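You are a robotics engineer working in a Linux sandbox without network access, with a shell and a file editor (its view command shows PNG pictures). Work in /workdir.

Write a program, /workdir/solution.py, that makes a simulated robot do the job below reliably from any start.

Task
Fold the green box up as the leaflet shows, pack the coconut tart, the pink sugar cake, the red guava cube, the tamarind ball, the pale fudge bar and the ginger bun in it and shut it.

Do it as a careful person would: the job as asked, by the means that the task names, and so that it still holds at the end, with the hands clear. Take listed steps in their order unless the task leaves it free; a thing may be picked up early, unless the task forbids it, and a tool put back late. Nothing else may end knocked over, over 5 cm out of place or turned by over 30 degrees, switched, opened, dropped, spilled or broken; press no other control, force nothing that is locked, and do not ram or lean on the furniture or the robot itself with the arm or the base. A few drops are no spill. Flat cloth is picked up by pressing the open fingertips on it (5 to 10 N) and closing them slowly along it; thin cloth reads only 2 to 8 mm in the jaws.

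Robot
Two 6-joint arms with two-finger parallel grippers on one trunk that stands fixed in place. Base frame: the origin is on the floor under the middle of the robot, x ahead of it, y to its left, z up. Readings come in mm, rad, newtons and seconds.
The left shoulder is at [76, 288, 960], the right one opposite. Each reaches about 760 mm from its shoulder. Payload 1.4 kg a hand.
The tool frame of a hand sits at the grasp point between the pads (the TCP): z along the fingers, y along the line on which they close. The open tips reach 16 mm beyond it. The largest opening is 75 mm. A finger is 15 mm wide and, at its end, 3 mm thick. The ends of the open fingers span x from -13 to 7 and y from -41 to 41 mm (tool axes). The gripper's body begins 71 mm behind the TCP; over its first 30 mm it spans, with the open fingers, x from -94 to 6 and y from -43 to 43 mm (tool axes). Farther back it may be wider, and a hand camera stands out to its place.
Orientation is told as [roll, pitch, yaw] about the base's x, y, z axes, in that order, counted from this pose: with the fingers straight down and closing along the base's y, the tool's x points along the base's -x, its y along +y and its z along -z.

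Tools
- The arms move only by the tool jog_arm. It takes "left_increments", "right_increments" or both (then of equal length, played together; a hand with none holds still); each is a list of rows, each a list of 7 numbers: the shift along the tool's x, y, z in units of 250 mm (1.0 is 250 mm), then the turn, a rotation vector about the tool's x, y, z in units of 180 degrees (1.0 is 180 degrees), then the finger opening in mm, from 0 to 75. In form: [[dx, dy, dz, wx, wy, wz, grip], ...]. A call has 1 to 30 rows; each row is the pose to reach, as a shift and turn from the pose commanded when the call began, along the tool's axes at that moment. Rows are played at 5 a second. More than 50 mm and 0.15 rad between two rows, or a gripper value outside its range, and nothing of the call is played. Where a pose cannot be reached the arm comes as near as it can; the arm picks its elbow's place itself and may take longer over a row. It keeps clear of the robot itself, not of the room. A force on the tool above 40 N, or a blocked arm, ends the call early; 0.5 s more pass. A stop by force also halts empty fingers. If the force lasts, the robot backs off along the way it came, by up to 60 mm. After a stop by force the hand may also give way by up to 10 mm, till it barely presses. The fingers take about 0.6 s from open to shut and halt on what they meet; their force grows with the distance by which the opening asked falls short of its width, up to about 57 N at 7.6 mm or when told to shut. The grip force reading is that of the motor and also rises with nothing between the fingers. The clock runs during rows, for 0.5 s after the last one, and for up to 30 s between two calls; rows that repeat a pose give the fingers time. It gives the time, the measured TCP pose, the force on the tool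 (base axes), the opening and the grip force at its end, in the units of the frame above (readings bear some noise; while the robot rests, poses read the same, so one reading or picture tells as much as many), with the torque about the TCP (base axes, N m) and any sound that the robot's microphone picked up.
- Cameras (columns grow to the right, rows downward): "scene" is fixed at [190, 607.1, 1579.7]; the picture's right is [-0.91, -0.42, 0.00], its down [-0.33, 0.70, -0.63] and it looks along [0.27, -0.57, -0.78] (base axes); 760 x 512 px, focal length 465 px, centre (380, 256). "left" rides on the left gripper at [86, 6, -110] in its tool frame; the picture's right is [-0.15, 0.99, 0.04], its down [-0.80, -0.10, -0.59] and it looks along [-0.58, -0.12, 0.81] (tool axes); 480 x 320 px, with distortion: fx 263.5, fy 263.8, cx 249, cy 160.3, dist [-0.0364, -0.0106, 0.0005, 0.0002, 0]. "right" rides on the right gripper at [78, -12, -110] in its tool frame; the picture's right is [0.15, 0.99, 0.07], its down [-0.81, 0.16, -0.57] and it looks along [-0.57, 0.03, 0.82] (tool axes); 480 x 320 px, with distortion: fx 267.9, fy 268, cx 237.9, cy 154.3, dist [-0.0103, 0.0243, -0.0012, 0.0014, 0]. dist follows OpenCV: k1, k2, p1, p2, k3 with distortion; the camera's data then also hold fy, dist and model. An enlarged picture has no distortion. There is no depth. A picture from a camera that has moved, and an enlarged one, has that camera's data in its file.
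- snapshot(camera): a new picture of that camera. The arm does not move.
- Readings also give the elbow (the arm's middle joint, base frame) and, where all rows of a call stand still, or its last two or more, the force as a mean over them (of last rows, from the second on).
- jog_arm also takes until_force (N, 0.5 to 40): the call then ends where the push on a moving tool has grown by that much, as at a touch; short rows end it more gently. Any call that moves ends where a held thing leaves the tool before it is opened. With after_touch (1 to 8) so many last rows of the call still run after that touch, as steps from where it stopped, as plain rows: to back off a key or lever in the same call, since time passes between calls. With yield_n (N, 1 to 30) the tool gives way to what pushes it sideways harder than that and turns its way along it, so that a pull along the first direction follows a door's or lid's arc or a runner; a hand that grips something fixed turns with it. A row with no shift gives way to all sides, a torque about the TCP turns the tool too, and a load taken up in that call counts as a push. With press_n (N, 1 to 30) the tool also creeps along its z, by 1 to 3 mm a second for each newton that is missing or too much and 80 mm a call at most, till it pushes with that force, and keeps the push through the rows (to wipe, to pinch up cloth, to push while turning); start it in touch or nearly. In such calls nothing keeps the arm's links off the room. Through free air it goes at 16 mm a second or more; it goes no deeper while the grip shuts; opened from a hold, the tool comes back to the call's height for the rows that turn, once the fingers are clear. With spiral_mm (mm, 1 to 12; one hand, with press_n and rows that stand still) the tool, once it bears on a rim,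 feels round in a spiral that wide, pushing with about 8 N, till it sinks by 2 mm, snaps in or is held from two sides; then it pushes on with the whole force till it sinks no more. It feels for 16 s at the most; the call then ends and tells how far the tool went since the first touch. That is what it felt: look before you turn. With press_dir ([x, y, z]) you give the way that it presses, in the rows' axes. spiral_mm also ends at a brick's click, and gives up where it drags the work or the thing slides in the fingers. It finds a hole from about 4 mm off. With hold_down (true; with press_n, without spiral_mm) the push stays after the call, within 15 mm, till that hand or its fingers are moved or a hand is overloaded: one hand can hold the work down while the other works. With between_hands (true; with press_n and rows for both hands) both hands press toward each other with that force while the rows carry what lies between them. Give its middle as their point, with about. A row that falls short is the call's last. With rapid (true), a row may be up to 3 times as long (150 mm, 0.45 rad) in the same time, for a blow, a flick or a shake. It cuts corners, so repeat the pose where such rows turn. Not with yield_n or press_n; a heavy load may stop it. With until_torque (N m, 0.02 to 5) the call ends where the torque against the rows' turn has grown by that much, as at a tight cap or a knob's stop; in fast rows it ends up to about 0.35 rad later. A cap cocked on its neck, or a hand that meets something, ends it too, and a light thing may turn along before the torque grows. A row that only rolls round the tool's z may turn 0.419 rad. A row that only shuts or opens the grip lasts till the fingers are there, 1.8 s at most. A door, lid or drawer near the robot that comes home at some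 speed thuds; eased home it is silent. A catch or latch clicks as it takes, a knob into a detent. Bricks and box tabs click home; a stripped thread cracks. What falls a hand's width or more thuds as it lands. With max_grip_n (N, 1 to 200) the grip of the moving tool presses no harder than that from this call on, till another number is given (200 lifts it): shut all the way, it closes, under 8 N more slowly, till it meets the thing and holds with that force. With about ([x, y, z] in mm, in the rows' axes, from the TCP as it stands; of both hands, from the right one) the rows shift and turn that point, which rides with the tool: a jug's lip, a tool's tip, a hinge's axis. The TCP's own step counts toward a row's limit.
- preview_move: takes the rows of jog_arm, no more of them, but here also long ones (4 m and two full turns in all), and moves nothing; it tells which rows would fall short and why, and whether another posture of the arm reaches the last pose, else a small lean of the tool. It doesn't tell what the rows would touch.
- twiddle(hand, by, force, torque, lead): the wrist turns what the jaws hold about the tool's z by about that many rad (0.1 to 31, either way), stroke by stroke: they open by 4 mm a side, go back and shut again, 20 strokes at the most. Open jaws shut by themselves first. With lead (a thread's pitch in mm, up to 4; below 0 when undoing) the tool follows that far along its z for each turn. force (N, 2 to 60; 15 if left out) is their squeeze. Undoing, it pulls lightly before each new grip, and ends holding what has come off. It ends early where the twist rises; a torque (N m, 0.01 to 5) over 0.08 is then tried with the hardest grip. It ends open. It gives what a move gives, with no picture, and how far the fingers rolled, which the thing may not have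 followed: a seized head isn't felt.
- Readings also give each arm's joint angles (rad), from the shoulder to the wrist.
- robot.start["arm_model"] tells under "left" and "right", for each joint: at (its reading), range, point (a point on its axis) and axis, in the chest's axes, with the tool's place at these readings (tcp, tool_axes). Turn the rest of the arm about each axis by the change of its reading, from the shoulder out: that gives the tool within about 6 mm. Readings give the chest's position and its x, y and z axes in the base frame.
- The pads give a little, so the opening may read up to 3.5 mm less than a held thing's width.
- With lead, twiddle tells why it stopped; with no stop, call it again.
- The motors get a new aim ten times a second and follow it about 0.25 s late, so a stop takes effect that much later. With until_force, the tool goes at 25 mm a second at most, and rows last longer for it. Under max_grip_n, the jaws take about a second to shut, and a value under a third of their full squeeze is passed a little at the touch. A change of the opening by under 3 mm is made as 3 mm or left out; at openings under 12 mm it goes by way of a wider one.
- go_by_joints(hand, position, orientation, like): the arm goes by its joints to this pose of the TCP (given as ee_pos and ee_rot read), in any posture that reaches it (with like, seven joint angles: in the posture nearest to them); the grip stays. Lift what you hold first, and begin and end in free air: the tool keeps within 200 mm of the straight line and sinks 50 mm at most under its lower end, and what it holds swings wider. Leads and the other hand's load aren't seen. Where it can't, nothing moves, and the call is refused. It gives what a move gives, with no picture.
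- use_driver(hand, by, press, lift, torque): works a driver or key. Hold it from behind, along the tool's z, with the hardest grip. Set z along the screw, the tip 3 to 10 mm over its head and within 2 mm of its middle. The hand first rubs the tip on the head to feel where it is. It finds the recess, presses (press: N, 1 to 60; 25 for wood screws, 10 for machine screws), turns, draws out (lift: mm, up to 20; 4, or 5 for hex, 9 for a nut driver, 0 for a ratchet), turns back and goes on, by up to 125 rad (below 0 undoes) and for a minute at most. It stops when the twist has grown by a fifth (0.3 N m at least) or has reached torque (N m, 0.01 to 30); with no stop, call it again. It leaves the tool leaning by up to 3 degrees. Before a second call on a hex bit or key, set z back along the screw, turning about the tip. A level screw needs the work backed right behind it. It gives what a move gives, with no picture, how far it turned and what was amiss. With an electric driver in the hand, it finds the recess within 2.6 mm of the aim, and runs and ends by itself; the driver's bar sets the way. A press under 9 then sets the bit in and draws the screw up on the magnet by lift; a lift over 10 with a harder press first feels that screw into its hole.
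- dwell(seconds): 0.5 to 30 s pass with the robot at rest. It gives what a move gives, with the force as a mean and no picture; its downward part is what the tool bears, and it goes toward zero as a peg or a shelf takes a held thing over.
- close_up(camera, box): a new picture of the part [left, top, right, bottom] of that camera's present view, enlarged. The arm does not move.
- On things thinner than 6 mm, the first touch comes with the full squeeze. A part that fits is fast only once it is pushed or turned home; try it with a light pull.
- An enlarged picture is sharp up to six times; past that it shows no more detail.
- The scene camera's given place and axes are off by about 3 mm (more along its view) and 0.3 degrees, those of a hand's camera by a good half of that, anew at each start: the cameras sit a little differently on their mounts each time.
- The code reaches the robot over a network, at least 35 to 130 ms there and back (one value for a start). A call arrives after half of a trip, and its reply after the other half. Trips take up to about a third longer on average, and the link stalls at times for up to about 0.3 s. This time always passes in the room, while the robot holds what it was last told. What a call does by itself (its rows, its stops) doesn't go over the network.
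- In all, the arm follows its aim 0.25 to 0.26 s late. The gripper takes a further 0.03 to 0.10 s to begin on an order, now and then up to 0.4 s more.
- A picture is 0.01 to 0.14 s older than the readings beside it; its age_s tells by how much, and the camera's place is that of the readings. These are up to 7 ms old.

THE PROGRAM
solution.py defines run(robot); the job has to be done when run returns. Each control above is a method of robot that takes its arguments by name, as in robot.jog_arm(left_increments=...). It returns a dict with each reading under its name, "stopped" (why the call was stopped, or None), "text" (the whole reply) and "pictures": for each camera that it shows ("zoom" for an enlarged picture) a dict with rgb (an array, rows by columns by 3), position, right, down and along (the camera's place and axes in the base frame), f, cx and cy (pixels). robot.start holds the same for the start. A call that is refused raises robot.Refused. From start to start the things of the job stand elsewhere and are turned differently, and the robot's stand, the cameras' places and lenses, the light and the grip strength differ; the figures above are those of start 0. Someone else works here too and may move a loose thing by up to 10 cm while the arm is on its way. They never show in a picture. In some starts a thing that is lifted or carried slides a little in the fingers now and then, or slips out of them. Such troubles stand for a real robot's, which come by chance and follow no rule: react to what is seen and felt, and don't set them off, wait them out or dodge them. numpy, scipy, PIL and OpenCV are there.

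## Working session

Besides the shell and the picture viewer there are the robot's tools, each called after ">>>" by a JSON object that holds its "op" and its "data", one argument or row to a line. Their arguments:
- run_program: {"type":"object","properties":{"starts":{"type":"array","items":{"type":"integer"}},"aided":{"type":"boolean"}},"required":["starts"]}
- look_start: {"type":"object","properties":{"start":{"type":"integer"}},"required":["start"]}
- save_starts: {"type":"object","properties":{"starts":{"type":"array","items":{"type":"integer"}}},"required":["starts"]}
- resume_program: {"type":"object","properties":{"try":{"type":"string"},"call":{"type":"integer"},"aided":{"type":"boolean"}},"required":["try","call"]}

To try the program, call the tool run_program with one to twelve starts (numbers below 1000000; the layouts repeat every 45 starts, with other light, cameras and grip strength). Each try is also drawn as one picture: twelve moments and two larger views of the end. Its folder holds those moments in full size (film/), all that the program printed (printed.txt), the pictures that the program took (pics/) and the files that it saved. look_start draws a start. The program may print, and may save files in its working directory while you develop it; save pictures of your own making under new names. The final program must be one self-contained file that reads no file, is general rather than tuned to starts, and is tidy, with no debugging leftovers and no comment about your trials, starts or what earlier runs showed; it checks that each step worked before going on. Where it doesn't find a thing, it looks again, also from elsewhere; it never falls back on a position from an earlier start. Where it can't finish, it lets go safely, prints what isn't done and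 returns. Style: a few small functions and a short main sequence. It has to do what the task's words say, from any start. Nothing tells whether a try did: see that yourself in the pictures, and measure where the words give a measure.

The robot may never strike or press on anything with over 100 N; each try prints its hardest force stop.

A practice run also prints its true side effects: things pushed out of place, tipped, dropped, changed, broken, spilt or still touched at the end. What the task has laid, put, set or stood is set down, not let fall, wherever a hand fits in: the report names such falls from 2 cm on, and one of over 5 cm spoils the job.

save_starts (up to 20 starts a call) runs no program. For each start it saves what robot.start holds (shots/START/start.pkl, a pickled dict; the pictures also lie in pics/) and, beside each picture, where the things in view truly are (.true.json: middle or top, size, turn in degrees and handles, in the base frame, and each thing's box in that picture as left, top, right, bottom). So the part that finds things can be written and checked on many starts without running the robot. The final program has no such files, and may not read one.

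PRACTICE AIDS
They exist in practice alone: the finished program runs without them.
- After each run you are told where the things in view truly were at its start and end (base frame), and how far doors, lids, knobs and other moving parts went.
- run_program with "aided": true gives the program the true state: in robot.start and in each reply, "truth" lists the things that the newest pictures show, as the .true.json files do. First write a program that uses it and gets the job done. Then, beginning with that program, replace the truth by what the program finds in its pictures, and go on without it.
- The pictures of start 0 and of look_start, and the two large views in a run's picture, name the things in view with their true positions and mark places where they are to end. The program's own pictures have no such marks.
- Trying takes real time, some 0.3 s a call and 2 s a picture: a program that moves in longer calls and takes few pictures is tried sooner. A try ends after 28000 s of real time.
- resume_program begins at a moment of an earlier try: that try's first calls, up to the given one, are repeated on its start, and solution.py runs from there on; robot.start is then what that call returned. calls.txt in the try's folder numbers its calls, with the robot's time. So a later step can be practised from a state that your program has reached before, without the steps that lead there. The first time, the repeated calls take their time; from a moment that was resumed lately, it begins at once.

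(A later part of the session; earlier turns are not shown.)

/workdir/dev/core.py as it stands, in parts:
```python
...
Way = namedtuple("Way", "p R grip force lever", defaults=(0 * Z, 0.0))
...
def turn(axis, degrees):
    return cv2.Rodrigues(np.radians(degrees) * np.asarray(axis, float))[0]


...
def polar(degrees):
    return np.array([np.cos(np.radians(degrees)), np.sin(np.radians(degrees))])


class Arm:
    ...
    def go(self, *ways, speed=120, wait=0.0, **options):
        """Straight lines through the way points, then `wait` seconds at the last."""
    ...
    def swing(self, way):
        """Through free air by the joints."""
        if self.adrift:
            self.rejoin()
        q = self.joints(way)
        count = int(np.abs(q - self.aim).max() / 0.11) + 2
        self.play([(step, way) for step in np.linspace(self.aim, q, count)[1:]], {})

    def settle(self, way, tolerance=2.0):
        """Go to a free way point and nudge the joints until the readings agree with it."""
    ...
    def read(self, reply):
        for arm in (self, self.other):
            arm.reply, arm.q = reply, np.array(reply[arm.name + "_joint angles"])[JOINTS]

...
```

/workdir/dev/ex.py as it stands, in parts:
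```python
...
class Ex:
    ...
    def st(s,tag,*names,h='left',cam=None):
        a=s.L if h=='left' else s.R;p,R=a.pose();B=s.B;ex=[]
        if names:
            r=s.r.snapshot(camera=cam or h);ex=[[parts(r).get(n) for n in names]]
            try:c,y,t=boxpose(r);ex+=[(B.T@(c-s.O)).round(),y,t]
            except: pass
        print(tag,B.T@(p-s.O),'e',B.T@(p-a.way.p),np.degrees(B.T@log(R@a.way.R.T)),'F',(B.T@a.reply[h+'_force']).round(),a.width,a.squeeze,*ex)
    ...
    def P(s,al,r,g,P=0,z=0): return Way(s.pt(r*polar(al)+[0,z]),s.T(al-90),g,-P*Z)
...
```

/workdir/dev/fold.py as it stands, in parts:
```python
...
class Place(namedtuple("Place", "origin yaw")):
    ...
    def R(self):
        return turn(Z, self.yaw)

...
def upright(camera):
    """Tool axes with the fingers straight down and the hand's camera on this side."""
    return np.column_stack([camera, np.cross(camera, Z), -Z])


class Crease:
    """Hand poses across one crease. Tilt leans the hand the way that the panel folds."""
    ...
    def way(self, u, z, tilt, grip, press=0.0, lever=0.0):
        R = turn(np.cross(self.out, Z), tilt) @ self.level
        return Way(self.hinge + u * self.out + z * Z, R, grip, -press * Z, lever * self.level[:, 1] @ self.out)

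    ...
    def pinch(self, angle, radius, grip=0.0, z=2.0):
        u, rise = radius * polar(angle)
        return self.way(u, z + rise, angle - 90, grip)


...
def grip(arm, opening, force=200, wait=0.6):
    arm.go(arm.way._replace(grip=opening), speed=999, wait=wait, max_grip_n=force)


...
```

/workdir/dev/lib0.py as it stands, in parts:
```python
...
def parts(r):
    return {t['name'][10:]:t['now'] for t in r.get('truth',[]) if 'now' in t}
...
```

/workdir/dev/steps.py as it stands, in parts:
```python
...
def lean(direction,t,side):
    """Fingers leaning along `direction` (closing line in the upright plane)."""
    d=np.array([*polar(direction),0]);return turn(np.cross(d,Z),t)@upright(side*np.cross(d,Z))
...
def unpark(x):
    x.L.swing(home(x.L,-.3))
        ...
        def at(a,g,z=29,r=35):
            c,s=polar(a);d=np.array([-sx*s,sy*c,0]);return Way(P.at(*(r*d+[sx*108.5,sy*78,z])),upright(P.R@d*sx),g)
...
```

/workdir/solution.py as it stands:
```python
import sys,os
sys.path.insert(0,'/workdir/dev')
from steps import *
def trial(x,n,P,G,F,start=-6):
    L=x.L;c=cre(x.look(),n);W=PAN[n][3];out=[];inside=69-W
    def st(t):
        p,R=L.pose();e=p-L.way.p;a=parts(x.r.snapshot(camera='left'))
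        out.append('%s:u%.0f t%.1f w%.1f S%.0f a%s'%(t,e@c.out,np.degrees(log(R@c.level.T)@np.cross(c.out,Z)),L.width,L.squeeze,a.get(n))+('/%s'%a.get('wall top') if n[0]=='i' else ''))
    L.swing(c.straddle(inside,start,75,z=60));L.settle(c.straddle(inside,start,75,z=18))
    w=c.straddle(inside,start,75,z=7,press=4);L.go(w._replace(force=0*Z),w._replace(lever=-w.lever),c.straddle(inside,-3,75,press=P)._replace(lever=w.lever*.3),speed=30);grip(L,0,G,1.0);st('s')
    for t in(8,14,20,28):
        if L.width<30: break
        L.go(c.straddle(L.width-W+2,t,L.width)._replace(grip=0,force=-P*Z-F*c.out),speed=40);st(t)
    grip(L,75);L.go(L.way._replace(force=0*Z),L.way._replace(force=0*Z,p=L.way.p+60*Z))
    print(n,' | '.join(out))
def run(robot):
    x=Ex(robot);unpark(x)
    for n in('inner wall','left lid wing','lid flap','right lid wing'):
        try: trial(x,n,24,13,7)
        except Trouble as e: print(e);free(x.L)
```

```bash
cd /workdir && cat dev/dry.py && cat dev/lib0.py && cat dev/mont.py && cat dev/cal1.py && cat dev/cal2.py && ls runs | tail -5
```

```text
import sys;sys.path.insert(0,'/workdir/dev')
import ex,core,runpy,pickle
from core import *
BODY=np.array([(x,y,z) for x in(-94,6) for y in(-43,43) for z in(-71,-101)]+[(x,y,z) for x in(66,106) for y in(-20,20) for z in(-100,-130)]+[(-90,y,-47) for y in(-26,26)])-TIP
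class Rb:
    start=pickle.load(open('/workdir/shots/0/start.pkl','rb'))
    def __getattr__(s,n): return lambda **k:s.start
log=dict(w=(1e9,),z=(1e9,),b=(1e9,))
def play(s,path,options):
    import traceback
    where=[f'{f.name}:{f.lineno}' for f in traceback.extract_stack() if 'core' not in f.filename and 'dry' not in f.filename][-1]
    po,Ro=s.other.pose();wo=po+Ro@([-44,0,-166]-TIP);bo=po+BODY@Ro.T
    for q,way in path:
        p,R,_=s.forward(q+s.offset);w=p+R@([-44,0,-166]-TIP);b=p+BODY@R.T
        for k,v in(('w',np.linalg.norm(w-wo)),('z',b[:,2].min()-736.3),('b',np.linalg.norm(b[:,None]-bo,axis=2).min())): log[k]=min(log[k],(round(v),where,(p-[385,280,736]).round().tolist(),R[:,0].round(1).tolist(),int(np.linalg.norm(b[:,None]-bo,axis=2).argmin())))
    s.aim,s.way=path[-1];s.q=s.command=s.aim
core.Arm.play=play
core.Arm.width=property(lambda s:float(sys.argv[4]) if len(sys.argv)>4 else 2.5)
def loc(s): s.O[:2]=[float(v) for v in sys.argv[1:3]];s.yaw=float(sys.argv[3]);s.B=turn(Z,s.yaw)
ex.Ex.loc=loc;ex.Ex.st=lambda *a,**k:None
import steps;steps.ang=lambda x,n:40
_a=ex.arms
def arms(r):
    L,R=_a(r);L.q=L.aim=L.command=np.array([-1,0.0,1.75,1.25,1.57,0]);L.way=Way(*L.pose(),75);return L,R
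ex.arms=arms
try: runpy.run_path('/workdir/solution.py')['run'](Rb())
finally: print(log)
import numpy as np, cv2, time, pickle, os
from scipy.spatial.transform import Rotation as Rot
DOWN=np.diag([-1.,1.,-1.])
def ori(rpy): return Rot.from_euler('xyz',rpy).as_matrix()@DOWN
def rpy(R): return Rot.from_matrix(R@DOWN).as_euler('xyz')
def rx(a): return Rot.from_euler('x',a,degrees=True).as_matrix()
def ry(a): return Rot.from_euler('y',a,degrees=True).as_matrix()
def rz(a): return Rot.from_euler('z',a,degrees=True).as_matrix()
def proj(c,P):
    P=np.asarray(P,float)-np.array(c['position'])
    z=P@np.array(c['along'])
    return np.stack([c['cx']+c['f']*(P@np.array(c['right']))/z,c['cy']+c['f']*(P@np.array(c['down']))/z],-1)
class Bot:
    def __init__(s,robot):
        s.r=robot; s.last=robot.start
        s.cmd={h:(np.array(s.last[h+'_ee_pos']),ori(s.last[h+'_ee_rot'])) for h in('left','right')}
        s.grip={h:75 for h in s.cmd}
        s.scene=robot.start['pictures'].get('scene')
    def meas(s,h): return np.array(s.last[h+'_ee_pos']),ori(s.last[h+'_ee_rot'])
    def move(s,step=40,astep=.14,hold=0,**kw):
        T={h:kw.pop(h) for h in('left','right') if h in kw}
        n=1
        for h,(p,R,g) in T.items():
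            p0,R0=s.cmd[h]
            n=max(n,int(np.ceil(np.linalg.norm(p-p0)/step)),int(np.ceil(Rot.from_matrix(R0.T@R).magnitude()/astep)))
        path={}
        for h,(p,R,g) in T.items():
            p0,R0=s.cmd[h];w=Rot.from_matrix(R0.T@R).as_rotvec()
            path[h]=[(p0+(np.array(p)-p0)*t,R0@Rot.from_rotvec(w*t).as_matrix(),g) for t in list(np.arange(1,n+1)/n)+[1]*hold]
        return s.play(path,**kw)
    def play(s,path,**kw):
        n=len(next(iter(path.values())))
        for i in range(0,n,30):
            a={}
            for h,L in path.items():
                p0,R0=s.cmd[h]
                a[h+'_increments']=[[*map(float,R0.T@(p-p0)/250),*map(float,Rot.from_matrix(R0.T@R).as_rotvec()/np.pi),float(g)] for p,R,g in L[i:i+30]]
                s.cmd[h]=L[i:i+30][-1][:2]
            s.last=s.r.jog_arm(**a,**kw)
            if s.last['stopped']: print('STOP',s.last['stopped']); break
        return s.last
    def show(s,h,tag=''):
        p,R=s.meas(h);p0,R0=s.cmd[h]
        print(tag,h,'t',s.last['t'],'cmd',p0.round(1),'err',(p-p0).round(1),np.degrees(Rot.from_matrix(R@R0.T).as_rotvec()).round(1),'F',s.last[h+'_force'],s.last[h+'_gripper_width'])
    def zoom(s,P,w=126):
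        u,v=proj(s.scene,P);h=w*512/760
        u=np.clip(u,w/2,760-w/2);v=np.clip(v,h/2,512-h/2)
        return s.r.close_up(camera='scene',box=[int(u-w/2),int(v-h/2),int(u+w/2),int(v+h/2)])
def parts(r):
    return {t['name'][10:]:t['now'] for t in r.get('truth',[]) if 'now' in t}
def boxpose(r):
    t=[t for t in r['truth'] if t['name']=='green box'][0]
    return t['centre'],t['yaw'],t['tilt']
def rod(w):
    return cv2.Rodrigues(np.asarray(w,float))[0]
def logR(R): return Rot.from_matrix(R).as_rotvec()
class Kin:
    def __init__(s,start,h):
        m=start['arm_model'][h];k=[0,1,3,4,5,6]
        o=np.array(start['chest position'])
        s.at=np.array(m['at'])[k];s.rng=np.array(m['range'])[k]
        s.pt=np.array(m['point'])[k]+o;s.ax=np.array(m['axis'])[k];s.ax/=np.linalg.norm(s.ax,axis=1)[:,None]
        s.tcp=np.array(m['tcp'])+o;s.R=Rot.from_matrix(np.array(m['tool_axes']).T).as_matrix()
    def fk(s,q,full=False):
        R=np.eye(3);t=np.zeros(3);A=[];P=[]
        for a,p,d in zip(s.ax,s.pt,q-s.at):
            A.append(R@a);P.append(R@p+t)
            r=rod(a*d);t=t+R@(p-r@p);R=R@r
        p=R@s.tcp+t;A=np.array(A);P=np.array(P)
        J=np.vstack([np.cross(A,p-P).T,A.T])
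        return (p,R@s.R,J,P,A) if full else (p,R@s.R,J)
    def ik(s,p,R,q):
        q=np.array(q,float)
        for i in range(60):
            p0,R0,J=s.fk(q);e=np.r_[p-p0,200*logR(R@R0.T)];J[3:]*=200
            if np.abs(e).max()<.01:break
            d=np.linalg.solve(J.T@J+10*np.eye(6),J.T@e);q=np.clip(q+d*min(1,.4/np.abs(d).max()),*s.rng.T)
        return q,np.abs(e).max()
def joints(r,h): return np.array(r[h+'_joint angles'])[[0,1,3,4,5,6]]
#!/usr/bin/env python3
# usage: mont.py run cols width [glob filter] [from:to]
import sys,glob,cv2,numpy as np
run=sys.argv[1];cols=int(sys.argv[2]);w=int(sys.argv[3]);pat=sys.argv[4] if len(sys.argv)>4 else '*'
d=sorted(glob.glob('/workdir/runs/*'),key=lambda p:int(p.split('/')[-1].split('_')[0]))[-1] if run=='last' else glob.glob('/workdir/runs/%03d_*'%int(run))[0]
fs=[f for f in sorted(glob.glob(d+'/pics/*'+pat+'*.png')) if '/000_' not in f] if '/' not in pat else sorted(glob.glob(d+'/'+pat))
if len(sys.argv)>5:
    a=sys.argv[5]
    fs=eval('fs['+a+']') if ':' in a else [fs[int(i)] for i in a.split(',')]
h=int(w*512/760);ims=[]
for f in fs:
    im=cv2.imread(f);im=(255*(im/255.)**.7).astype(np.uint8)
    im=cv2.resize(im,(w,h),interpolation=cv2.INTER_AREA);cv2.putText(im,f.split('/')[-1][:-4],(3,14),0,.5,(0,0,255),1);ims.append(im)
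while len(ims)%cols: ims.append(ims[0]*0)
cv2.imwrite('/tmp/m.png',np.vstack([np.hstack(ims[i:i+cols]) for i in range(0,len(ims),cols)]))
print(d,len(fs))
from u import *
import lib0,pickle
from lib0 import rz,rod,ori,Kin,joints,logR
from scipy.optimize import least_squares
from scipy.ndimage import map_coordinates,gaussian_filter1d
np.set_printoptions(linewidth=200,suppress=True,precision=1)
HALF=[(0,-171.8),(40.7,-171.8),(42.5,-174.7),(73.5,-174.7),(75.3,-171.8),(100,-171.8),(103,-125),(106.5,-124.6),(106.5,-78),(109.3,-78),(109.3,-133.3),(137.2,-133.3),(147.2,-113.5),(147.2,-78),(149,-78),(149,79.5),(147.2,79.5),(147.2,109.5),(137.2,129.2),(109.3,129.2),(109.3,79.5),(106.2,82),(106.2,126),(102.5,126),(102.5,131.8),(109,134),(115,138),(124,148.5),(136.6,169.7),(136.6,257.7),(102.5,271.3),(102.5,277.6),(97,277.6),(85.2,312.3),(0,312.3)]
OUT=np.array(HALF+[(-x,y) for x,y in HALF[-2:0:-1]])
def samples(step=5):
    P=[];T=[]
    for a,b in zip(OUT,np.roll(OUT,-1,0)):
        L=np.linalg.norm(b-a);t=(b-a)/L
        if L<9: continue
        for s in np.linspace(3,L-3,max(2,int(L/step))):
            p=a+t*s;n=np.array([t[1],-t[0]])
            if cv2.pointPolygonTest(OUT.astype(np.float32),tuple(p+n*8),True)>-6: continue
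            P.append([*p,0]);T.append([*n,0])
    return np.array(P),np.array(T)
SP,SN=samples()
def green(rgb):
    f=rgb.astype(np.float32)+3
    lr=np.log(f[...,1]/f[...,0]);k=np.exp(np.median(lr[(lr<.25)&(f[...,1]>70)]))
    return cv2.GaussianBlur(f[...,1]-k*f[...,0],(0,0),.8)
def moved(c,x):
    d=dict(c);R=rod(x[3:]/200);d['position']=np.array(c['position'])+x[:3]
    for k in('right','down','along'):d[k]=R@np.array(c[k])
    return d
FING=np.array([(7,0,17),(-5,0,17),(7,3,17),(-5,3,17),(9,0,-55),(9,26,-50),(-90,26,-47),(-90,0,-47)])
def handmask(c,p,R,g=75):
    m=np.zeros(c['rgb'].shape[:2],np.uint8)
    for s in(1,-1):
        uv=proj(c,p+((FING+[0,g/2,0])*[1,s,1])@R.T);cv2.fillConvexPoly(m,cv2.convexHull(uv.astype(np.int32)),1)
    m[260:]=1
    return cv2.dilate(m,np.ones((15,15)))
def fit(c,P,N,mask):
    G=green(c['rgb']);x=np.zeros(6);mask=mask.copy();mask[:2]=mask[-2:]=1;mask[:,:2]=mask[:,-2:]=1
    T=np.cross(N,[0,0,1])
    for w in(25,16,10,6,4,4):
        d=moved(c,x);uv=proj(d,P);t=proj(d,P+T)-uv;n=np.c_[t[:,1],-t[:,0]];n/=np.linalg.norm(n,axis=1)[:,None]
        n*=np.sign(((proj(d,P+N)-uv)*n).sum(1))[:,None]
        v=P-d['position'];front=(v@d['along'])/np.linalg.norm(v,axis=1)>.6
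        s=np.arange(-w,w+.1,.25);q=uv[:,None]+s[None,:,None]*n[:,None]-.5
        prof=map_coordinates(G,[q[...,1],q[...,0]],order=1);bad=map_coordinates(mask,[q[...,1],q[...,0]],order=0,cval=1)
        g=-gaussian_filter1d(prof,3,axis=1,order=1)*4*(bad==0);k=g.argmax(1);st=g.max(1)
        ok=front&(st>4)&(k>1)&(k<len(s)-2)&(bad[:,len(s)//2-8:len(s)//2+8].max(1)==0)
        if ok.sum()<20: return None
        tgt=uv+s[k][:,None]*n
        f=lambda x:np.r_[((proj(moved(c,x),P[ok])-tgt[ok])*n[ok]).sum(1),x*.02]
        r=least_squares(f,x,loss='cauchy',f_scale=w/8);x=r.x
    return x,ok.sum(),np.median(np.abs(r.fun)),r.jac.T@r.jac,tgt[ok],P[ok],n[ok]
if __name__=='__main__':
  res={}
  for run in('006_start0','006_start2'):
    st,log=pickle.load(open(f'/workdir/runs/{run}/log.pkl','rb'));ims=[]
    for i,(h,cmd,r) in enumerate(log):
        if not r['pictures']: continue
        rd=log[i-1][2];c=r['pictures'][h]
        try: O,yaw,_=lib0.boxpose(r)
        except: continue
        B=rz(yaw);O=np.array(O)+[0,0,1.5]
        p=np.array(rd[h+'_ee_pos']);R=ori(rd[h+'_ee_rot'])
        m=handmask(c,p,R)
        o=fit(c,O+SP@B.T,SN@B.T,m)
        if o is None: continue
        x=o[0];dR=rod(x[3:]/200);tip=p+16*R[:,2];dt=c['position']+x[:3]+dR@(tip-c['position'])-tip
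        sd=np.sqrt(np.diag(np.linalg.inv(o[3])))*.5
        if sd.max()<2.5 and run[-1]=='0':print(h[0],o[1],round(o[2],2),sd.max().round(1),'tip',dt,'rot',np.degrees(x[3:]/200),'tool',R.T@dt,np.degrees(R.T@x[3:]/200))
        res.setdefault((run,h),[]).append(dict(c={k:v for k,v in c.items() if k!='rgb'},rd=rd,cmd=cmd,o=o,O=O,yaw=yaw))
        im=c['rgb'].copy();im[m>0]//=2
        for u in o[4]:cv2.circle(im,tuple(u.astype(int)),1,(255,0,0),-1)
        ims.append(im)
    if run[-1]=='0': save('/tmp/m.png',np.vstack([np.hstack(ims[k*12:k*12+4]) for k in range(3)]))
  pickle.dump(res,open('cal1.pkl','wb'))
from cal1 import *
res=pickle.load(open('cal1.pkl','rb'))
for (run,h),L in res.items():
    st=pickle.load(open(f'/workdir/shots/{run[-1]}/start.pkl','rb'));K=Kin(st,h)
    rows=[]
    for d in L:
        o=d['o'];sd=np.sqrt(np.diag(np.linalg.inv(o[3])))*.5
        rr=((proj(moved(d['c'],o[0]),o[5])-o[4])*o[6]).sum(1)
        if sd.max()>5 or np.median(np.abs(rr))>.3: continue
        rd=d['rd'];p=np.array(rd[h+'_ee_pos']);R=ori(rd[h+'_ee_rot']);q=joints(rd,h)
        qc=K.ik(*d['cmd'],q)[0]
        _,_,J,P,A=K.fk(q,True);c=d['c']['position']
        Jc=np.vstack([np.cross(A,c-P).T,A.T*200])
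        M=np.zeros((6,6));M[:3,:3]=R;M[3:,3:]=R
        com=[(P[1]+P[2])/2,(P[2]+P[3])/2,P[3],p+R@[-44,0,-160],p+R@[-40,0,-90]];ms=[1.4,1,.3,.4,.7];first=[1,2,2,3,5]
        tau=np.array([sum(np.cross(cm-P[j],[0,0,-9.81*m/1000])@A[j] for cm,m,f in zip(com,ms,first) if j<=f) for j in range(6)])
        Wm=np.zeros((6,4));Wm[:3,:3]=np.eye(3);Wm[:,3]=np.r_[np.cross([0,0,1],c-d['O'])/200,0,0,1]
        tip=p+16*R[:,2]
        rows.append(dict(off=Jc/1000,mount=M,sag=Jc*tau/1000,play=Jc*np.tanh(tau/.03)/1000,dirn=Jc*np.tanh((qc-q)/.006)/1000,world=Wm,y=o[0],H=np.linalg.inv(np.linalg.inv(o[3])*.5+np.eye(6)*.1),arm=tip-c))
    print(run,h,len(rows))
    pri=dict(off=40,mount=1.5,sag=10,play=10,dirn=10,world=.7)
    for keys in(['off','mount','world'],['off','mount','world','sag'],['off','mount','world','play'],['off','mount','world','dirn'],['off','mount','world','sag','play','dirn']):
        As=[np.hstack([r[k] for k in keys]) for r in rows];pr=np.concatenate([[pri[k]]*rows[0][k].shape[1] for k in keys])
        w=np.ones(len(rows))
        for it in range(8):
            x=np.linalg.solve(sum(ww*a.T@r['H']@a for a,r,ww in zip(As,rows,w))+np.diag(pr**-2.),sum(ww*a.T@r['H']@r['y'] for a,r,ww in zip(As,rows,w)))
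            e=[r['y']-a@x for a,r in zip(As,rows)];chi=np.array([ee@r['H']@ee for ee,r in zip(e,rows)]);w=1/(1+chi/20)
        te=np.array([ee[:3]+np.cross(ee[3:]/200,r['arm']) for ee,r in zip(e,rows)])
        print('  ',keys[3:],'chi',np.median(chi).round(1),'tip',np.median(np.abs(te),0),x[:12],x[16:])
048_start0
049_start0
050_start0
051_start0
052_start0
```

View /workdir/start0/pics/000_scene.png

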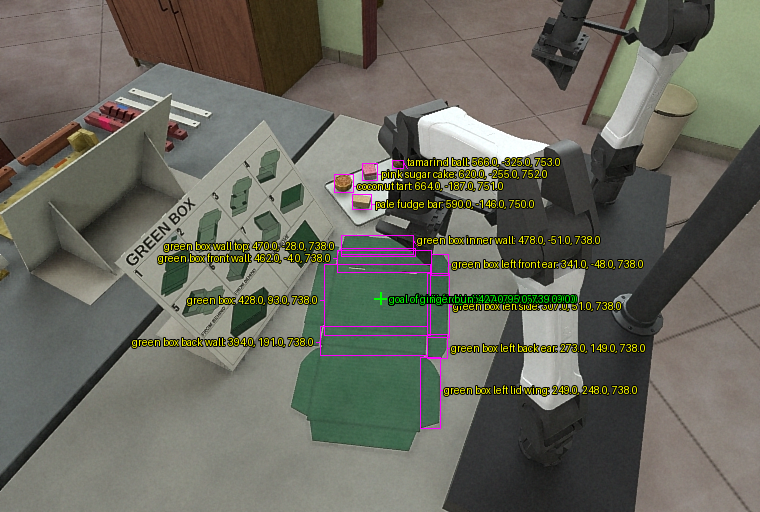

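```bash
cd /workdir && cat >> dev/steps.py <<'EOF'
def pitched(P,way,th,pivot=(0,81.5,0)):
    T=turn(P.R@X,-th);o=P.at(*pivot);return way._replace(p=o+T@(way.p-o),R=T@way.R)
FW=('front wall','wall top','inner wall','left front ear','right front ear','left side','right side')
def angs(x,names=FW):
    a={}
    for cam in('scene','left','right'):
        a={**parts(x.r.snapshot(camera=cam)),**a}
        if all(n in a for n in names): break
    return [a.get(n) for n in names]
EOF
cat > solution.py <<'EOF'
import sys,os
sys.path.insert(0,'/workdir/dev')
from steps import *
def run(robot):
    x=Ex(robot);L,R=x.L,x.R;unpark(x);P=x.look()
    c=Crease(P,(-106.5,0),-X,Y);rest=81
    L.swing(c.pinch(rest,100,45));L.settle(c.pinch(rest,55,45),3);L.go(c.pinch(rest,16,45));grip(L,0)
    w=c.pinch(90,16);L.go(w,pitched(P,w,8),pitched(P,w,17),speed=60);x.st('lift','front wall','back wall',cam='right')
    F=lambda u,z,t=50,f=0*Z:Way(P.at(-35,-81.5-u,z),lean(P.yaw+75,t,1),0,P.R@f)
    R.swing(F(150,60));R.settle(F(115,18),4);x.st('pre','front wall',h='right');R.go(F(80,18),F(58,30),speed=60);x.st('under','front wall',h='right')
    L.go(pitched(P,w,8),w._replace(force=-3*Z),speed=40);x.st('down',*FW,cam='right')
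    R.go(F(35,40),F(15,45),speed=40,wait=6);x.st('push',*FW,h='right')
    R.go(F(50,35));x.st('back',*FW,h='right')
    grip(L,45);L.go(c.pinch(rest,100,45));print(angs(x))
EOF
python3 dev/dry.py 386 279 -1
```

```text
[None, None, None, None, None, None, None]
{'w': (179, 'run:12', [-36.0, -97.0, 45.0], [1.0, -0.3, 0.0], 1), 'z': (39, 'run:10', [-37.0, -197.0, 18.0], [1.0, -0.3, 0.0], 16), 'b': (19, 'run:12', [-36.0, -97.0, 45.0], [1.0, -0.3, 0.0], 1)}
```

```bash
cd /workdir && sed -i 's/(-106.5,0),-X/(-106.5,35),-X/; s/P.at(-35,-81.5-u/P.at(-15,-81.5-u/' solution.py && python3 dev/dry.py 386 279 -1
```

```text
[None, None, None, None, None, None, None]
{'w': (213, 'run:12', [-16.0, -97.0, 45.0], [1.0, -0.3, 0.0], 304), 'z': (39, 'run:10', [-17.0, -197.0, 18.0], [1.0, -0.3, 0.0], 304), 'b': (57, 'run:12', [-16.0, -97.0, 45.0], [1.0, -0.3, 0.0], 304)}
```

>>> {"op": "resume_program", "data": {
  "try": "046_start0",
  "call": 362,
  "aided": true
}}

```text
start 0: the program ran to its end; ended at 609 s after 27 calls; force stops 0; side effects: sweet box inner is still touched; picture: runs/053_start0/film.png
truly, at the start (base frame, mm): green box middle [428.0, 93.0, 738.0], turned 19.0 degrees; coconut tart middle [664.0, -187.0, 751.0], turned -24.0 degrees; green box inside top [427.0, 95.0, 739.0], turned 19.0 degrees; pink sugar cake middle [620.0, -255.0, 752.0], turned -53.0 degrees; red guava cube middle [514.0, -202.0, 752.0], turned 165.0 degrees; tamarind ball middle [566.0, -325.0, 753.0], turned 88.0 degrees; pale fudge bar middle [590.0, -146.0, 750.0], turned -166.0 degrees; ginger bun middle [499.0, -278.0, 752.0], turned 173.0 degrees; green box left side middle [307.0, 51.0, 738.0], turned to 0.0 degrees (shut 90.0, open 0.0);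 green box left back ear middle [273.0, 149.0, 738.0], turned to 0.0 degrees (shut 90.0, open 0.0); green box left front ear middle [341.0, -48.0, 738.0], turned to 0.0 degrees (shut 90.0, open 0.0); green box back wall middle [394.0, 191.0, 738.0], turned to -0.0 degrees (shut 90.0, open 0.0); green box front wall middle [462.0, -4.0, 738.0], turned to -0.0 degrees (shut 90.0, open 0.0); green box wall top middle [470.0, -28.0, 738.0], turned to -0.0 degrees (shut 90.0, open 0.0); green box left lid wing middle [249.0, 248.0, 738.0], turned to 0.0 degrees (shut 90.0, open 0.0); green box inner wall middle [478.0, -51.0, 738.0], turned to 0.0 degrees (shut 90.0, open 0.0)
truly, at the end (base frame, mm): green box middle [387.0, 308.0, 741.0], turned 1.0 degrees; coconut tart middle [664.0, -187.0, 751.0], turned -24.0 degrees; green box inside top [387.0, 310.0, 743.0], turned 1.0 degrees; pink sugar cake middle [620.0, -255.0, 752.0], turned -53.0 degrees; red guava cube middle [514.0, -202.0, 752.0], turned 165.0 degrees; tamarind ball middle [566.0, -325.0, 753.0], turned 88.0 degrees; pale fudge bar middle [590.0, -146.0, 750.0], turned -166.0 degrees; ginger bun middle [499.0, -278.0, 752.0], turned 173.0 degrees; green box inner wall middle [389.0, 158.0, 762.0], turned to 1.6 degrees (shut 90.0, open 0.0); green box wall top middle [389.0, 181.0, 754.0], turned to 8.6 degrees (shut 90.0, open 0.0); green box front wall middle [389.0, 205.0, 748.0], turned to 9.2 degrees (shut 90.0, open 0.0); green box left side middle [277.0, 307.0, 763.0], turned to 81.2 degrees (shut 90.0, open 0.0); green box left front ear middle [305.0, 229.0, 769.0], turned to 88.4 degrees (shut 90.0, open 0.0); green box left back ear middle [300.0, 387.0, 763.0], turned to 88.2 degrees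 (shut 90.0, open 0.0); green box right front ear middle [470.0, 231.0, 768.0], turned to 88.1 degrees (shut 90.0, open 0.0); green box back wall middle [385.0, 411.0, 738.0], turned to 1.2 degrees (shut 90.0, open 0.0)
truly, parts that move: green box left side turns from 90 (shut) to 0 (open) degrees: 0 at the start, 0 to 89.8 on the way, 81.2 at the end; green box left back ear turns from 90 (shut) to 0 (open) degrees: 0 at the start, 0 to 88.4 on the way, 88.2 at the end; green box left front ear turns from 90 (shut) to 0 (open) degrees: 0 at the start, 0 to 88.5 on the way, 88.4 at the end; green box back wall turns from 90 (shut) to 0 (open) degrees: -0 at the start, -1.1 to 10.5 on the way, 1.2 at the end; green box front wall turns from 90 (shut) to 0 (open) degrees: -0 at the start, -0 to 20.8 on the way, 9.2 at the end; green box wall top turns from 90 (shut) to 0 (open) degrees: -0 at the start, -0 to 21.8 on the way, 8.6 at the end; green box left lid wing turns from 90 (shut) to 0 (open) degrees: 0 at the start, 0 to 0.4 on the way, 0.4 at the end; green box inner wall turns from 90 (shut) to 0 (open) degrees: 0 at the start, 0 to 14.1 on the way, 1.6 at the end
STATE OFF 1.5
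lift [-101.9   50.3   32. ] e [4.6 8.  1.2] [ 2.1 -0.4  1.2] F [-3. -2.  2.] 2.0 57.0 [0.1, 10.3] [ 7. 13. 26.] 0.0 15
pre [ -14.4 -196.8   18.3] e [ 0.6 -0.3  0.3] [-0.  -0.1 -0. ] F [-3. -4.  4.] 0.0 38.6 [0.1] [ 5. 12. 26.] -1.0 15
under [ -12.4 -141.5   30.4] e [ 2.6 -2.   0.4] [ 0.2 -0.5 -0.2] F [ 0. -2. -3.] 0.0 38.5 [0.3] [ 5. 12. 26.] -1.0 15
down [-104.6   36.2   17.2] e [ 1.9  1.2 -0.8] [-0.1 -0.1 -0.2] F [-0.  4.  7.] 2.2 57.1 [20.7, 8.6, 7.3, 88.5, 88.1, 89.6, None] [3. 3. 2.] -1.0 0
push [  -3.4 -125.9   28.7] e [ 11.6 -29.4 -16.3] [-4.9  1.  -4.2] F [ -4. -15.   7.] 0.0 38.0 [20.3, 21.8, 14.1, 88.5, 88.1, 89.1, None] [ 3. 23.  4.] 4.0 1
back [ -14.9 -147.4   14.7] e [  0.1 -15.9 -20.3] [-3.9  1.3 -1.9] F [ 4.  3. -6.] 0.0 38.0 [15.3, 12.0, 4.2, 88.5, 88.1, 89.8, None] [ 1. 13.  2.] 1.0 0
[9.2, 8.6, 1.6, 88.4, 88.1, 81.2, None]
```

```bash
cd /workdir && python3 dev/mont.py last 3 480
```

```text
/workdir/runs/053_start0 12
```

View /tmp/m.png

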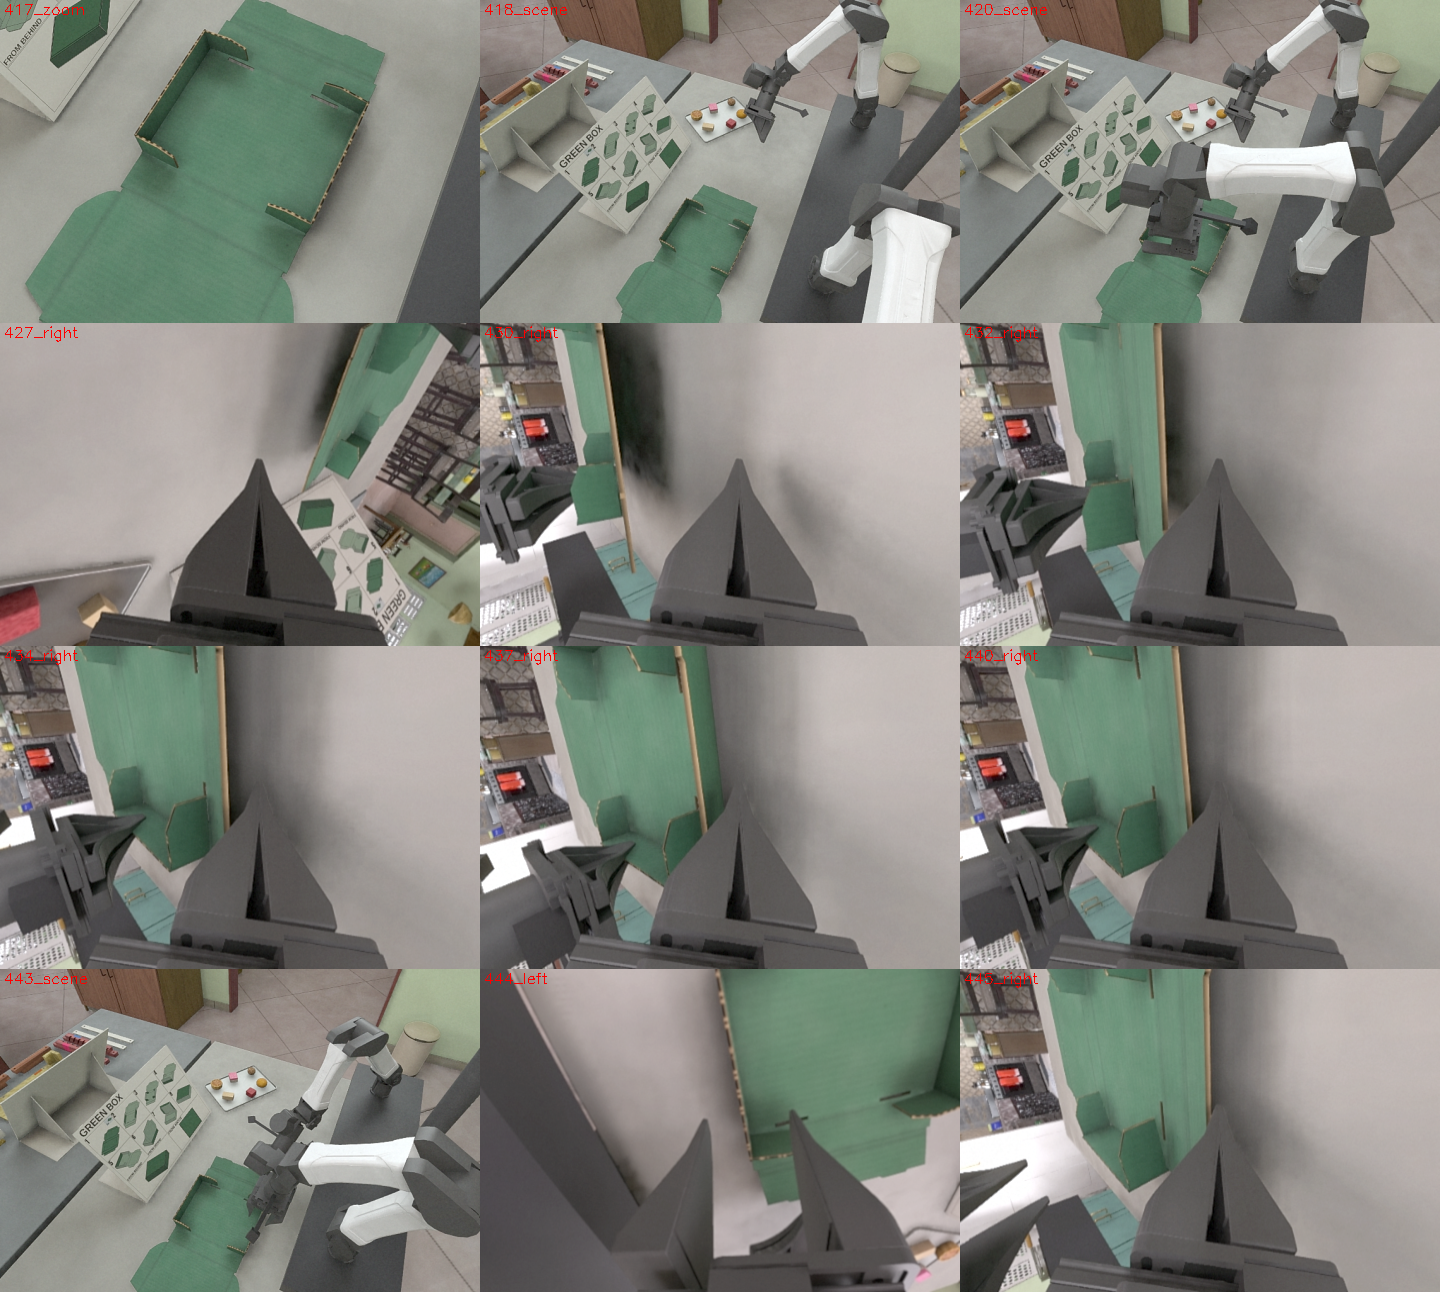

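```bash
cd /workdir && cat > solution.py <<'EOF'
import sys,os
sys.path.insert(0,'/workdir/dev')
from steps import *
def run(robot):
    x=Ex(robot);L,R=x.L,x.R;unpark(x);P=x.look()
    c=Crease(P,(-106.5,35),-X,Y);rest=81
    L.swing(c.pinch(rest,100,45));L.settle(c.pinch(rest,55,45),3);L.go(c.pinch(rest,16,45));grip(L,0)
    w=c.pinch(90,16);L.go(w,pitched(P,w,8),pitched(P,w,17),speed=60)
    F=lambda u,z,t=50,f=0*Z:Way(P.at(5,-81.5-u,z),lean(P.yaw+75,t,1),0,P.R@f)
    def C(h,S,t=50,f=0):
        e=42.5*polar(h)+7.3*polar(h+S/2)+41*polar(h+S)+[0,1.5]
        a=max(h+S,109-t);p=e-16*polar(a)+4*polar(a-90);n=f*polar(h+S+90)
        return F(*p,t,np.array([0,-n[0],n[1]]))
    R.swing(F(150,60));R.settle(F(110,25),4);R.go(C(22,14),speed=60);x.st('under','front wall',h='right')
    L.go(pitched(P,w,8),w._replace(force=-3*Z),speed=40);x.st('down',*FW,cam='right')
    for seq in([(33,17,50,1),(45,20,50,1)],[(55,22,50,1),(65,25,50,2)],[(75,30,50,2),(85,35,45,2)],[(90,50,40,3),(90,70,35,3)],[(90,85,35,3),(90,100,35,4)],[(90,125,35,5)]):
        R.go(*(C(*s) for s in seq),speed=40);x.st(seq[-1],*FW[:5],h='right')
    R.go(R.way,wait=6);x.st('L');print(angs(x))
EOF
python3 dev/dry.py 386 279 -1
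```

```text
[None, None, None, None, None, None, None]
{'w': (136, 'run:17', [5.0, -52.0, 49.0], [1.0, -0.3, 0.0], 290), 'z': (46, 'run:14', [3.0, -193.0, 25.0], [1.0, -0.3, 0.0], 305), 'b': (25, 'run:17', [5.0, -63.0, 70.0], [1.0, -0.3, 0.0], 291)}
```

```bash
cd /workdir && sed -i 's/;rest=81/;rest=81;c.level=turn(P.R@X,-18)@c.level/' solution.py && python3 dev/dry.py 386 279 -1
```

```text
{'w': (841, 'run:7', [-121.0, 36.0, 101.0], [0.1, 1.0, -0.3], 312), 'z': (91, 'grip:50', [-107.0, 36.0, 18.0], [0.1, 1.0, -0.3], 42), 'b': (720, 'run:7', [-117.0, 43.0, 108.0], [-0.0, 1.0, -0.3], 6)}Traceback (most recent call last):
  File "/workdir/dev/dry.py", line 26, in <module>
    try: runpy.run_path('/workdir/solution.py')['run'](Rb())
         ~~~~~~~~~~~~~~~~~~~~~~~~~~~~~~~~~~~~~~~~~~~~~^^^^^^
  File "/workdir/solution.py", line 8, in run
    w=c.pinch(90,16);L.go(w,pitched(P,w,8),pitched(P,w,17),speed=60)
                     ~~~~^^^^^^^^^^^^^^^^^^^^^^^^^^^^^^^^^^^^^^^^^^^
  File "/workdir/dev/core.py", line 107, in go
    q = self.joints(way, q)
  File "/workdir/dev/core.py", line 93, in joints
    raise Trouble(f"the {self.name} hand cannot reach {np.round(way.p)}")
core.Trouble: the left hand cannot reach [280. 323. 767.]
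```

```bash
cd /workdir && sed -i 's/turn(P.R@X,-18)/turn(P.R@X,-10)/; s/P.at(5,-81.5-u/P.at(15,-81.5-u/' solution.py && python3 dev/dry.py 386 279 -1
```

```text
[None, None, None, None, None, None, None]
{'w': (170, 'run:17', [15.0, -52.0, 49.0], [1.0, -0.3, 0.0], 290), 'z': (46, 'run:14', [13.0, -193.0, 25.0], [1.0, -0.3, 0.0], 305), 'b': (8, 'run:17', [15.0, -54.0, 37.0], [1.0, -0.3, -0.0], 305)}
```

```bash
cd /workdir && python3 - <<'EOF'
s=open('solution.py').read()
s=s.replace("P.at(15,-81.5-u","P.at(-40,-81.5-u").replace(";c.level=turn(P.R@X,-10)@c.level","")
i=s.index("    for seq in(")
s=s[:i]+'''    for seq in([(33,17,50,1),(45,20,50,1)],):
        R.go(*(C(*s) for s in seq),speed=40,wait=5);x.st(seq[-1],*FW[:5],h='right')
    R.go(C(33,12));grip(L,45);L.go(c.pinch(rest,100,45));print(angs(x))
    H=lambda z,f=0:Way(P.at(20,35,z),turn(P.R@X,-15)@upright(P.R@-X),0,-f*Z)
    L.swing(H(100));L.settle(H(18),4);L.go(H(3),H(3,12),speed=30)
    for seq in([(45,20,50,1),(55,22,50,1),(65,25,50,2)],[(75,30,50,2),(85,35,45,2)],[(90,50,40,3),(90,70,35,3)],[(90,85,35,3),(90,100,35,4)],[(90,125,35,5)]):
        R.go(*(C(*s) for s in seq),speed=40);x.st(seq[-1],*FW[:5],h='right')
    R.go(R.way,wait=6);x.st('L');print(angs(x))
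'''
open('solution.py','w').write(s)
EOF
python3 dev/dry.py 386 279 -1
```

```text
[None, None, None, None, None, None, None]
[None, None, None, None, None, None, None]
{'w': (245, 'run:17', [-41.0, -130.0, 59.0], [1.0, -0.3, 0.0], 288), 'z': (46, 'run:14', [-42.0, -192.0, 25.0], [1.0, -0.3, 0.0], 304), 'b': (79, 'run:17', [-41.0, -130.0, 59.0], [1.0, -0.3, 0.0], 288)}
```

>>> {"op": "resume_program", "data": {
  "try": "046_start0",
  "call": 362,
  "aided": true
}}

```text
start 0: the program ran to its end; ended at 628 s after 41 calls; force stops 0; side effects: sweet box is still touched; sweet box front is still touched; picture: runs/054_start0/film.png
truly, at the start (base frame, mm): green box middle [428.0, 93.0, 738.0], turned 19.0 degrees; coconut tart middle [664.0, -187.0, 751.0], turned -24.0 degrees; green box inside top [427.0, 95.0, 739.0], turned 19.0 degrees; pink sugar cake middle [620.0, -255.0, 752.0], turned -53.0 degrees; red guava cube middle [514.0, -202.0, 752.0], turned 165.0 degrees; tamarind ball middle [566.0, -325.0, 753.0], turned 88.0 degrees; pale fudge bar middle [590.0, -146.0, 750.0], turned -166.0 degrees; ginger bun middle [499.0, -278.0, 752.0], turned 173.0 degrees; green box left side middle [307.0, 51.0, 738.0], turned to 0.0 degrees (shut 90.0, open 0.0); green box left back ear middle [273.0, 149.0, 738.0], turned to 0.0 degrees (shut 90.0, open 0.0); green box left front ear middle [341.0, -48.0, 738.0], turned to 0.0 degrees (shut 90.0, open 0.0); green box back wall middle [394.0, 191.0, 738.0], turned to -0.0 degrees (shut 90.0, open 0.0); green box front wall middle [462.0, -4.0, 738.0], turned to -0.0 degrees (shut 90.0, open 0.0); green box wall top middle [470.0, -28.0, 738.0], turned to -0.0 degrees (shut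 90.0, open 0.0); green box left lid wing middle [249.0, 248.0, 738.0], turned to 0.0 degrees (shut 90.0, open 0.0); green box inner wall middle [478.0, -51.0, 738.0], turned to 0.0 degrees (shut 90.0, open 0.0)
truly, at the end (base frame, mm): green box middle [385.0, 295.0, 738.0], turned -1.0 degrees; coconut tart middle [664.0, -187.0, 751.0], turned -24.0 degrees; green box inside top [385.0, 297.0, 739.0], turned -1.0 degrees; pink sugar cake middle [620.0, -255.0, 752.0], turned -53.0 degrees; red guava cube middle [514.0, -202.0, 752.0], turned 165.0 degrees; tamarind ball middle [566.0, -325.0, 753.0], turned 88.0 degrees; pale fudge bar middle [590.0, -146.0, 750.0], turned -166.0 degrees; ginger bun middle [499.0, -278.0, 752.0], turned 173.0 degrees; green box front wall middle [383.0, 192.0, 740.0], turned to 6.0 degrees (shut 90.0, open 0.0); green box left front ear middle [301.0, 217.0, 763.0], turned to 87.2 degrees (shut 90.0, open 0.0); green box wall top middle [383.0, 167.0, 743.0], turned to 1.2 degrees (shut 90.0, open 0.0); green box inner wall middle [382.0, 143.0, 746.0], turned to 1.3 degrees (shut 90.0, open 0.0); green box right back ear middle [471.0, 372.0, 761.0], turned to 88.7 degrees (shut 90.0, open 0.0); green box back wall middle [387.0, 399.0, 738.0], turned to 0.1 degrees (shut 90.0, open 0.0); green box right side middle [494.0, 293.0, 759.0], turned to 85.0 degrees (shut 90.0, open 0.0); green box right front ear middle [465.0, 215.0, 762.0], turned to 88.1 degrees (shut 90.0, open 0.0)
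truly, parts that move: green box left side turns from 90 (shut) to 0 (open) degrees: 0 at the start, 0 to 91 on the way, 87.5 at the end; green box left back ear turns from 90 (shut) to 0 (open) degrees: 0 at the start, 0 to 88.4 on the way, 88.2 at the end; green box left front ear turns from 90 (shut) to 0 (open) degrees: 0 at the start, 0 to 88.5 on the way, 87.2 at the end; green box back wall turns from 90 (shut) to 0 (open) degrees: -0 at the start, -0.1 to 9.4 on the way, 0.1 at the end; green box front wall turns from 90 (shut) to 0 (open) degrees: -0 at the start, -0 to 27.9 on the way, 6 at the end; green box wall top turns from 90 (shut) to 0 (open) degrees: -0 at the start, -0 to 10.3 on the way, 1.2 at the end; green box left lid wing turns from 90 (shut) to 0 (open) degrees: 0 at the start, 0 to 0.4 on the way, 0.4 at the end; green box inner wall turns from 90 (shut) to 0 (open) degrees: 0 at the start, 0 to 9 on the way, 1.3 at the end
STATE OFF 1.5
under [ -38.3 -153.4   33.9] e [1.7 2.2 4.6] [ 0.8 -0.4  0.2] F [-2. -4.  3.] 0.0 38.6 [-0.0] [ 5. 11. 27.] -1.0 15
down [-106.4   34.6   16. ] e [ 0.1 -0.4 -2. ] [-0.3  0.5 -0.8] F [-0.  2.  7.] 2.0 57.3 [13.5, 7.1, 6.0, 88.5, 88.1, 90.2, None] [ 0. -2.  2.] -2.0 0
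(45, 20, 50, 1) [ -36.8 -148.8   43.1] e [  3.2 -18.9 -15.4] [-3.6  1.4 -2. ] F [ 0. -6. -4.] 0.0 38.6 [27.9, 10.3, 9.0, 88.5, 88.1] [-0.  3.  2.] 0.0 0
[12.3, 1.2, 1.3, 88.4, 88.1, 81.2, None]
(65, 25, 50, 2) [-43.5 -94.   83.9] e [-3.5 11.  11.8] [ 2.1 -0.9  1.7] F [-3. -6.  2.] 0.0 38.3 [12.3, 1.2, 1.3, 88.4, 88.1] [-1. 16.  2.] -1.0 0
(85, 35, 45, 2) [-44.7 -65.1  82. ] e [-4.7  9.5  7.4] [ 2.3 -0.3  1.5] F [-4. -7.  2.] 0.0 38.8 [12.3, 1.2, 1.3, 88.4, 88.1] [-1. 16.  2.] -1.0 0
(90, 70, 35, 3) [-46.1 -57.9  47.8] e [ -6.1  -2.7 -14.5] [-0.5  1.2  0.9] F [-3. -9.  2.] 0.0 38.6 [12.3, 1.2, 1.3, 88.4, None] [-1. 16.  2.] -1.0 0
(90, 100, 35, 4) [-40.  -61.3  29.5] e [ -0.  -10.7 -18.8] [-2.3  0.5 -0.9] F [-1. -7.  2.] 0.0 39.1 [12.3, 1.2, 1.3, 87.5, None] [-1. 16.  2.] -1.0 0
(90, 125, 35, 5) [-32.  -66.7  20.3] e [  8.  -14.4 -16. ] [-2.5  0.2 -2.3] F [1. 2. 3.] 0.0 38.7 [12.2, 1.2, 1.3, 87.2, None] [-1. 16.  2.] -1.0 0
L [18.1 37.6 -1.6] e [-1.9  2.6 -4.6] [ 0.7  0.6 -0.2] F [ 3. -1. 16.] 0.0 43.3
[6.0, 1.2, 1.3, 87.2, 88.1, None, 85.0]
```

```bash
cd /workdir && for r in 039 040 041 042; do echo == $r; grep -hE "^(1[0-9][0-9]|back|catch|off) " runs/${r}_start0/printed.txt | cut -c1-170; done; grep -hE "^(held)" runs/04[56]_start0/printed.txt | cut -c1-170
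```

```text
== 039
back [-118.4   26.4   29.8] e [-3.   6.4  3.4] [2.1 1.9 0.4] F [ 3. -0. -1.] 2.0 57.1 [71.4] [-1. -3.  3.] -2.0 1
off [-92.6  15.3  81.4] e [26.1 -4.7 10.5] [-0.1 -3.9  0.1] F [-1. -2. -2.] 40.0 0.2 [48.8] [ 5. -4.  2.] -1.0 0
110 [-102.2   17.3   13.8] e [-24.8  -2.7  -0.4] [-0.1  7.5 -0.1] F [-2. -1. 16.] 50.2 0.0 [47.6] [-1. -0.  2.] -1.0 0
130 [-99.2  17.   11.5] e [-25.4  -3.   -0.7] [-0.2  8.3 -0.3] F [-5.  0. 15.] 41.6 0.1 [47.6] [-2. -1.  2.] -2.0 0
150 [-98.4  17.2   7.6] e [-27.3  -2.8  -1.4] [-0.8  7.7 -0.3] F [ 5. -1. 12.] 34.5 0.0 [47.6] [-3. -1.  2.] -2.0 0
170 [-99.2  16.1   3.5] e [-29.5  -3.9  -1.5] [-1.   7.6  0. ] F [ 3. -2. 17.] 31.2 0.1 [47.6] [-3. -1.  2.] -2.0 0
off [-97.6  20.5  70.4] e [1.4 0.5 0.4] [ 0.4  1.4 -0. ] F [ 4.  1. -1.] 75.0 0.1 [41.1] [8. 2. 2.] -1.0 0
== 040
catch [-109.    20.6   25.6] e [7.1 0.6 4.4] [ 0.6  0.2 -0.1] F [-0. -1. -4.] 2.6 12.7 [70.5] [ 6. -1.  2.] -1.0 0
139 [-142.    19.    19.1] e [ 7.  -0.4  0.7] [ 0.5 -0.2 -0.3] F [-4. -1.  4.] 2.9 13.1 [136.3] [-51.   0.   2.] 0.0 0
back [-171.4   20.1   29.6] e [-0.1  1.1  2.8] [0.5 1.4 0.1] F [ 5.  1. -2.] 2.6 12.1 [82.9] [-62.   1.   4.] 0.0 1
off [-166.2   15.    85.9] e [12.8 -3.8  4.7] [-0.2 -0.7 -0.1] F [-1.  2. -3.] 45.1 0.1 [80.9] [-62.   1.   2.] 0.0 0
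== 041
== 042
catch [98.4 20.7 29.1] e [-12.4   0.7   7.8] [0.4 2.4 0.2] F [-8. -1.  7.] 2.0 57.3 [87.2] [-11.   1.   2.] -6.0 0
143 [84.8 22.5 20.9] e [-0.1  2.5  2.6] [ 0.5 -0.3  0.7] F [3. 1. 4.] 2.0 57.2 [142.5] [5. 5. 2.] -6.0 0
back [110.1  19.3  30.4] e [ 1.  -0.7  1.5] [ 0.1 -0.3 -0.3] F [-7. -1.  1.] 2.0 57.0 [85.0] [2. 0. 2.] -7.0 0
off [119.3  19.   82.8] e [ 5.  -1.   1.2] [ 0.  -1.1 -0.3] F [ 0. -0. -3.] 45.3 0.1 [84.8] [2. 0. 2.] -7.0 0
held [-92.8 -63.8  31.9] e [ -8.  -11.9   4.9] [-3.2  1.7  0.1] F [ 4. -3. -1.] 0.0 43.8 [1.1, 119.5] [6. 3. 2.] -2.0 0
held [-89.8 -49.2  28.7] e [ 1.2 -1.5 -0.3] [-0.3 -0.7 -0.7] F [ 5. -1. -4.] 2.0 56.8 [149.3, 88.9] [2. 2. 4.] -1.0 0
held [-90.5  54.   31.8] e [0.5 6.3 2.8] [1.2 0.1 0.7] F [ 4.  1. -1.] 2.0 56.9 [149.0, 90.0] [1. 2. 3.] -1.0 1
held [ 91.  -45.1  30.4] e [-0.   2.6  1.4] [0.2 0.2 0.4] F [ 8. -1. -0.] 2.0 57.5 [149.7, 89.4] [-0.  3.  2.] -1.0 0
held [95.2 52.8 29.5] e [4.2 5.1 0.5] [ 0.6 -0.8 -0.2] F [8. 3. 0.] 2.0 57.5 [150.2, 90.6] [2. 2. 2.] -1.0 0
```

```bash
cd /workdir && sed -i 's/lean(P.yaw+75,t,1)/lean(P.yaw+80,t,-1)/; s/P.at(-40,-81.5-u/P.at(-30,-81.5-u/; s/n=f\*polar/n=.5*f*polar/; s/R.go(C(33,12));/R.go(C(35,12));/' solution.py && python3 dev/dry.py 386 279 -1
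```

```text
[None, None, None, None, None, None, None]
[None, None, None, None, None, None, None]
{'w': (254, 'run:22', [-30.0, -52.0, 43.0], [-1.0, 0.2, 0.0], 113), 'z': (46, 'run:14', [-32.0, -192.0, 25.0], [-1.0, 0.2, -0.0], 125), 'b': (103, 'run:22', [-30.0, -53.0, 37.0], [-1.0, 0.2, 0.0], 112)}
```

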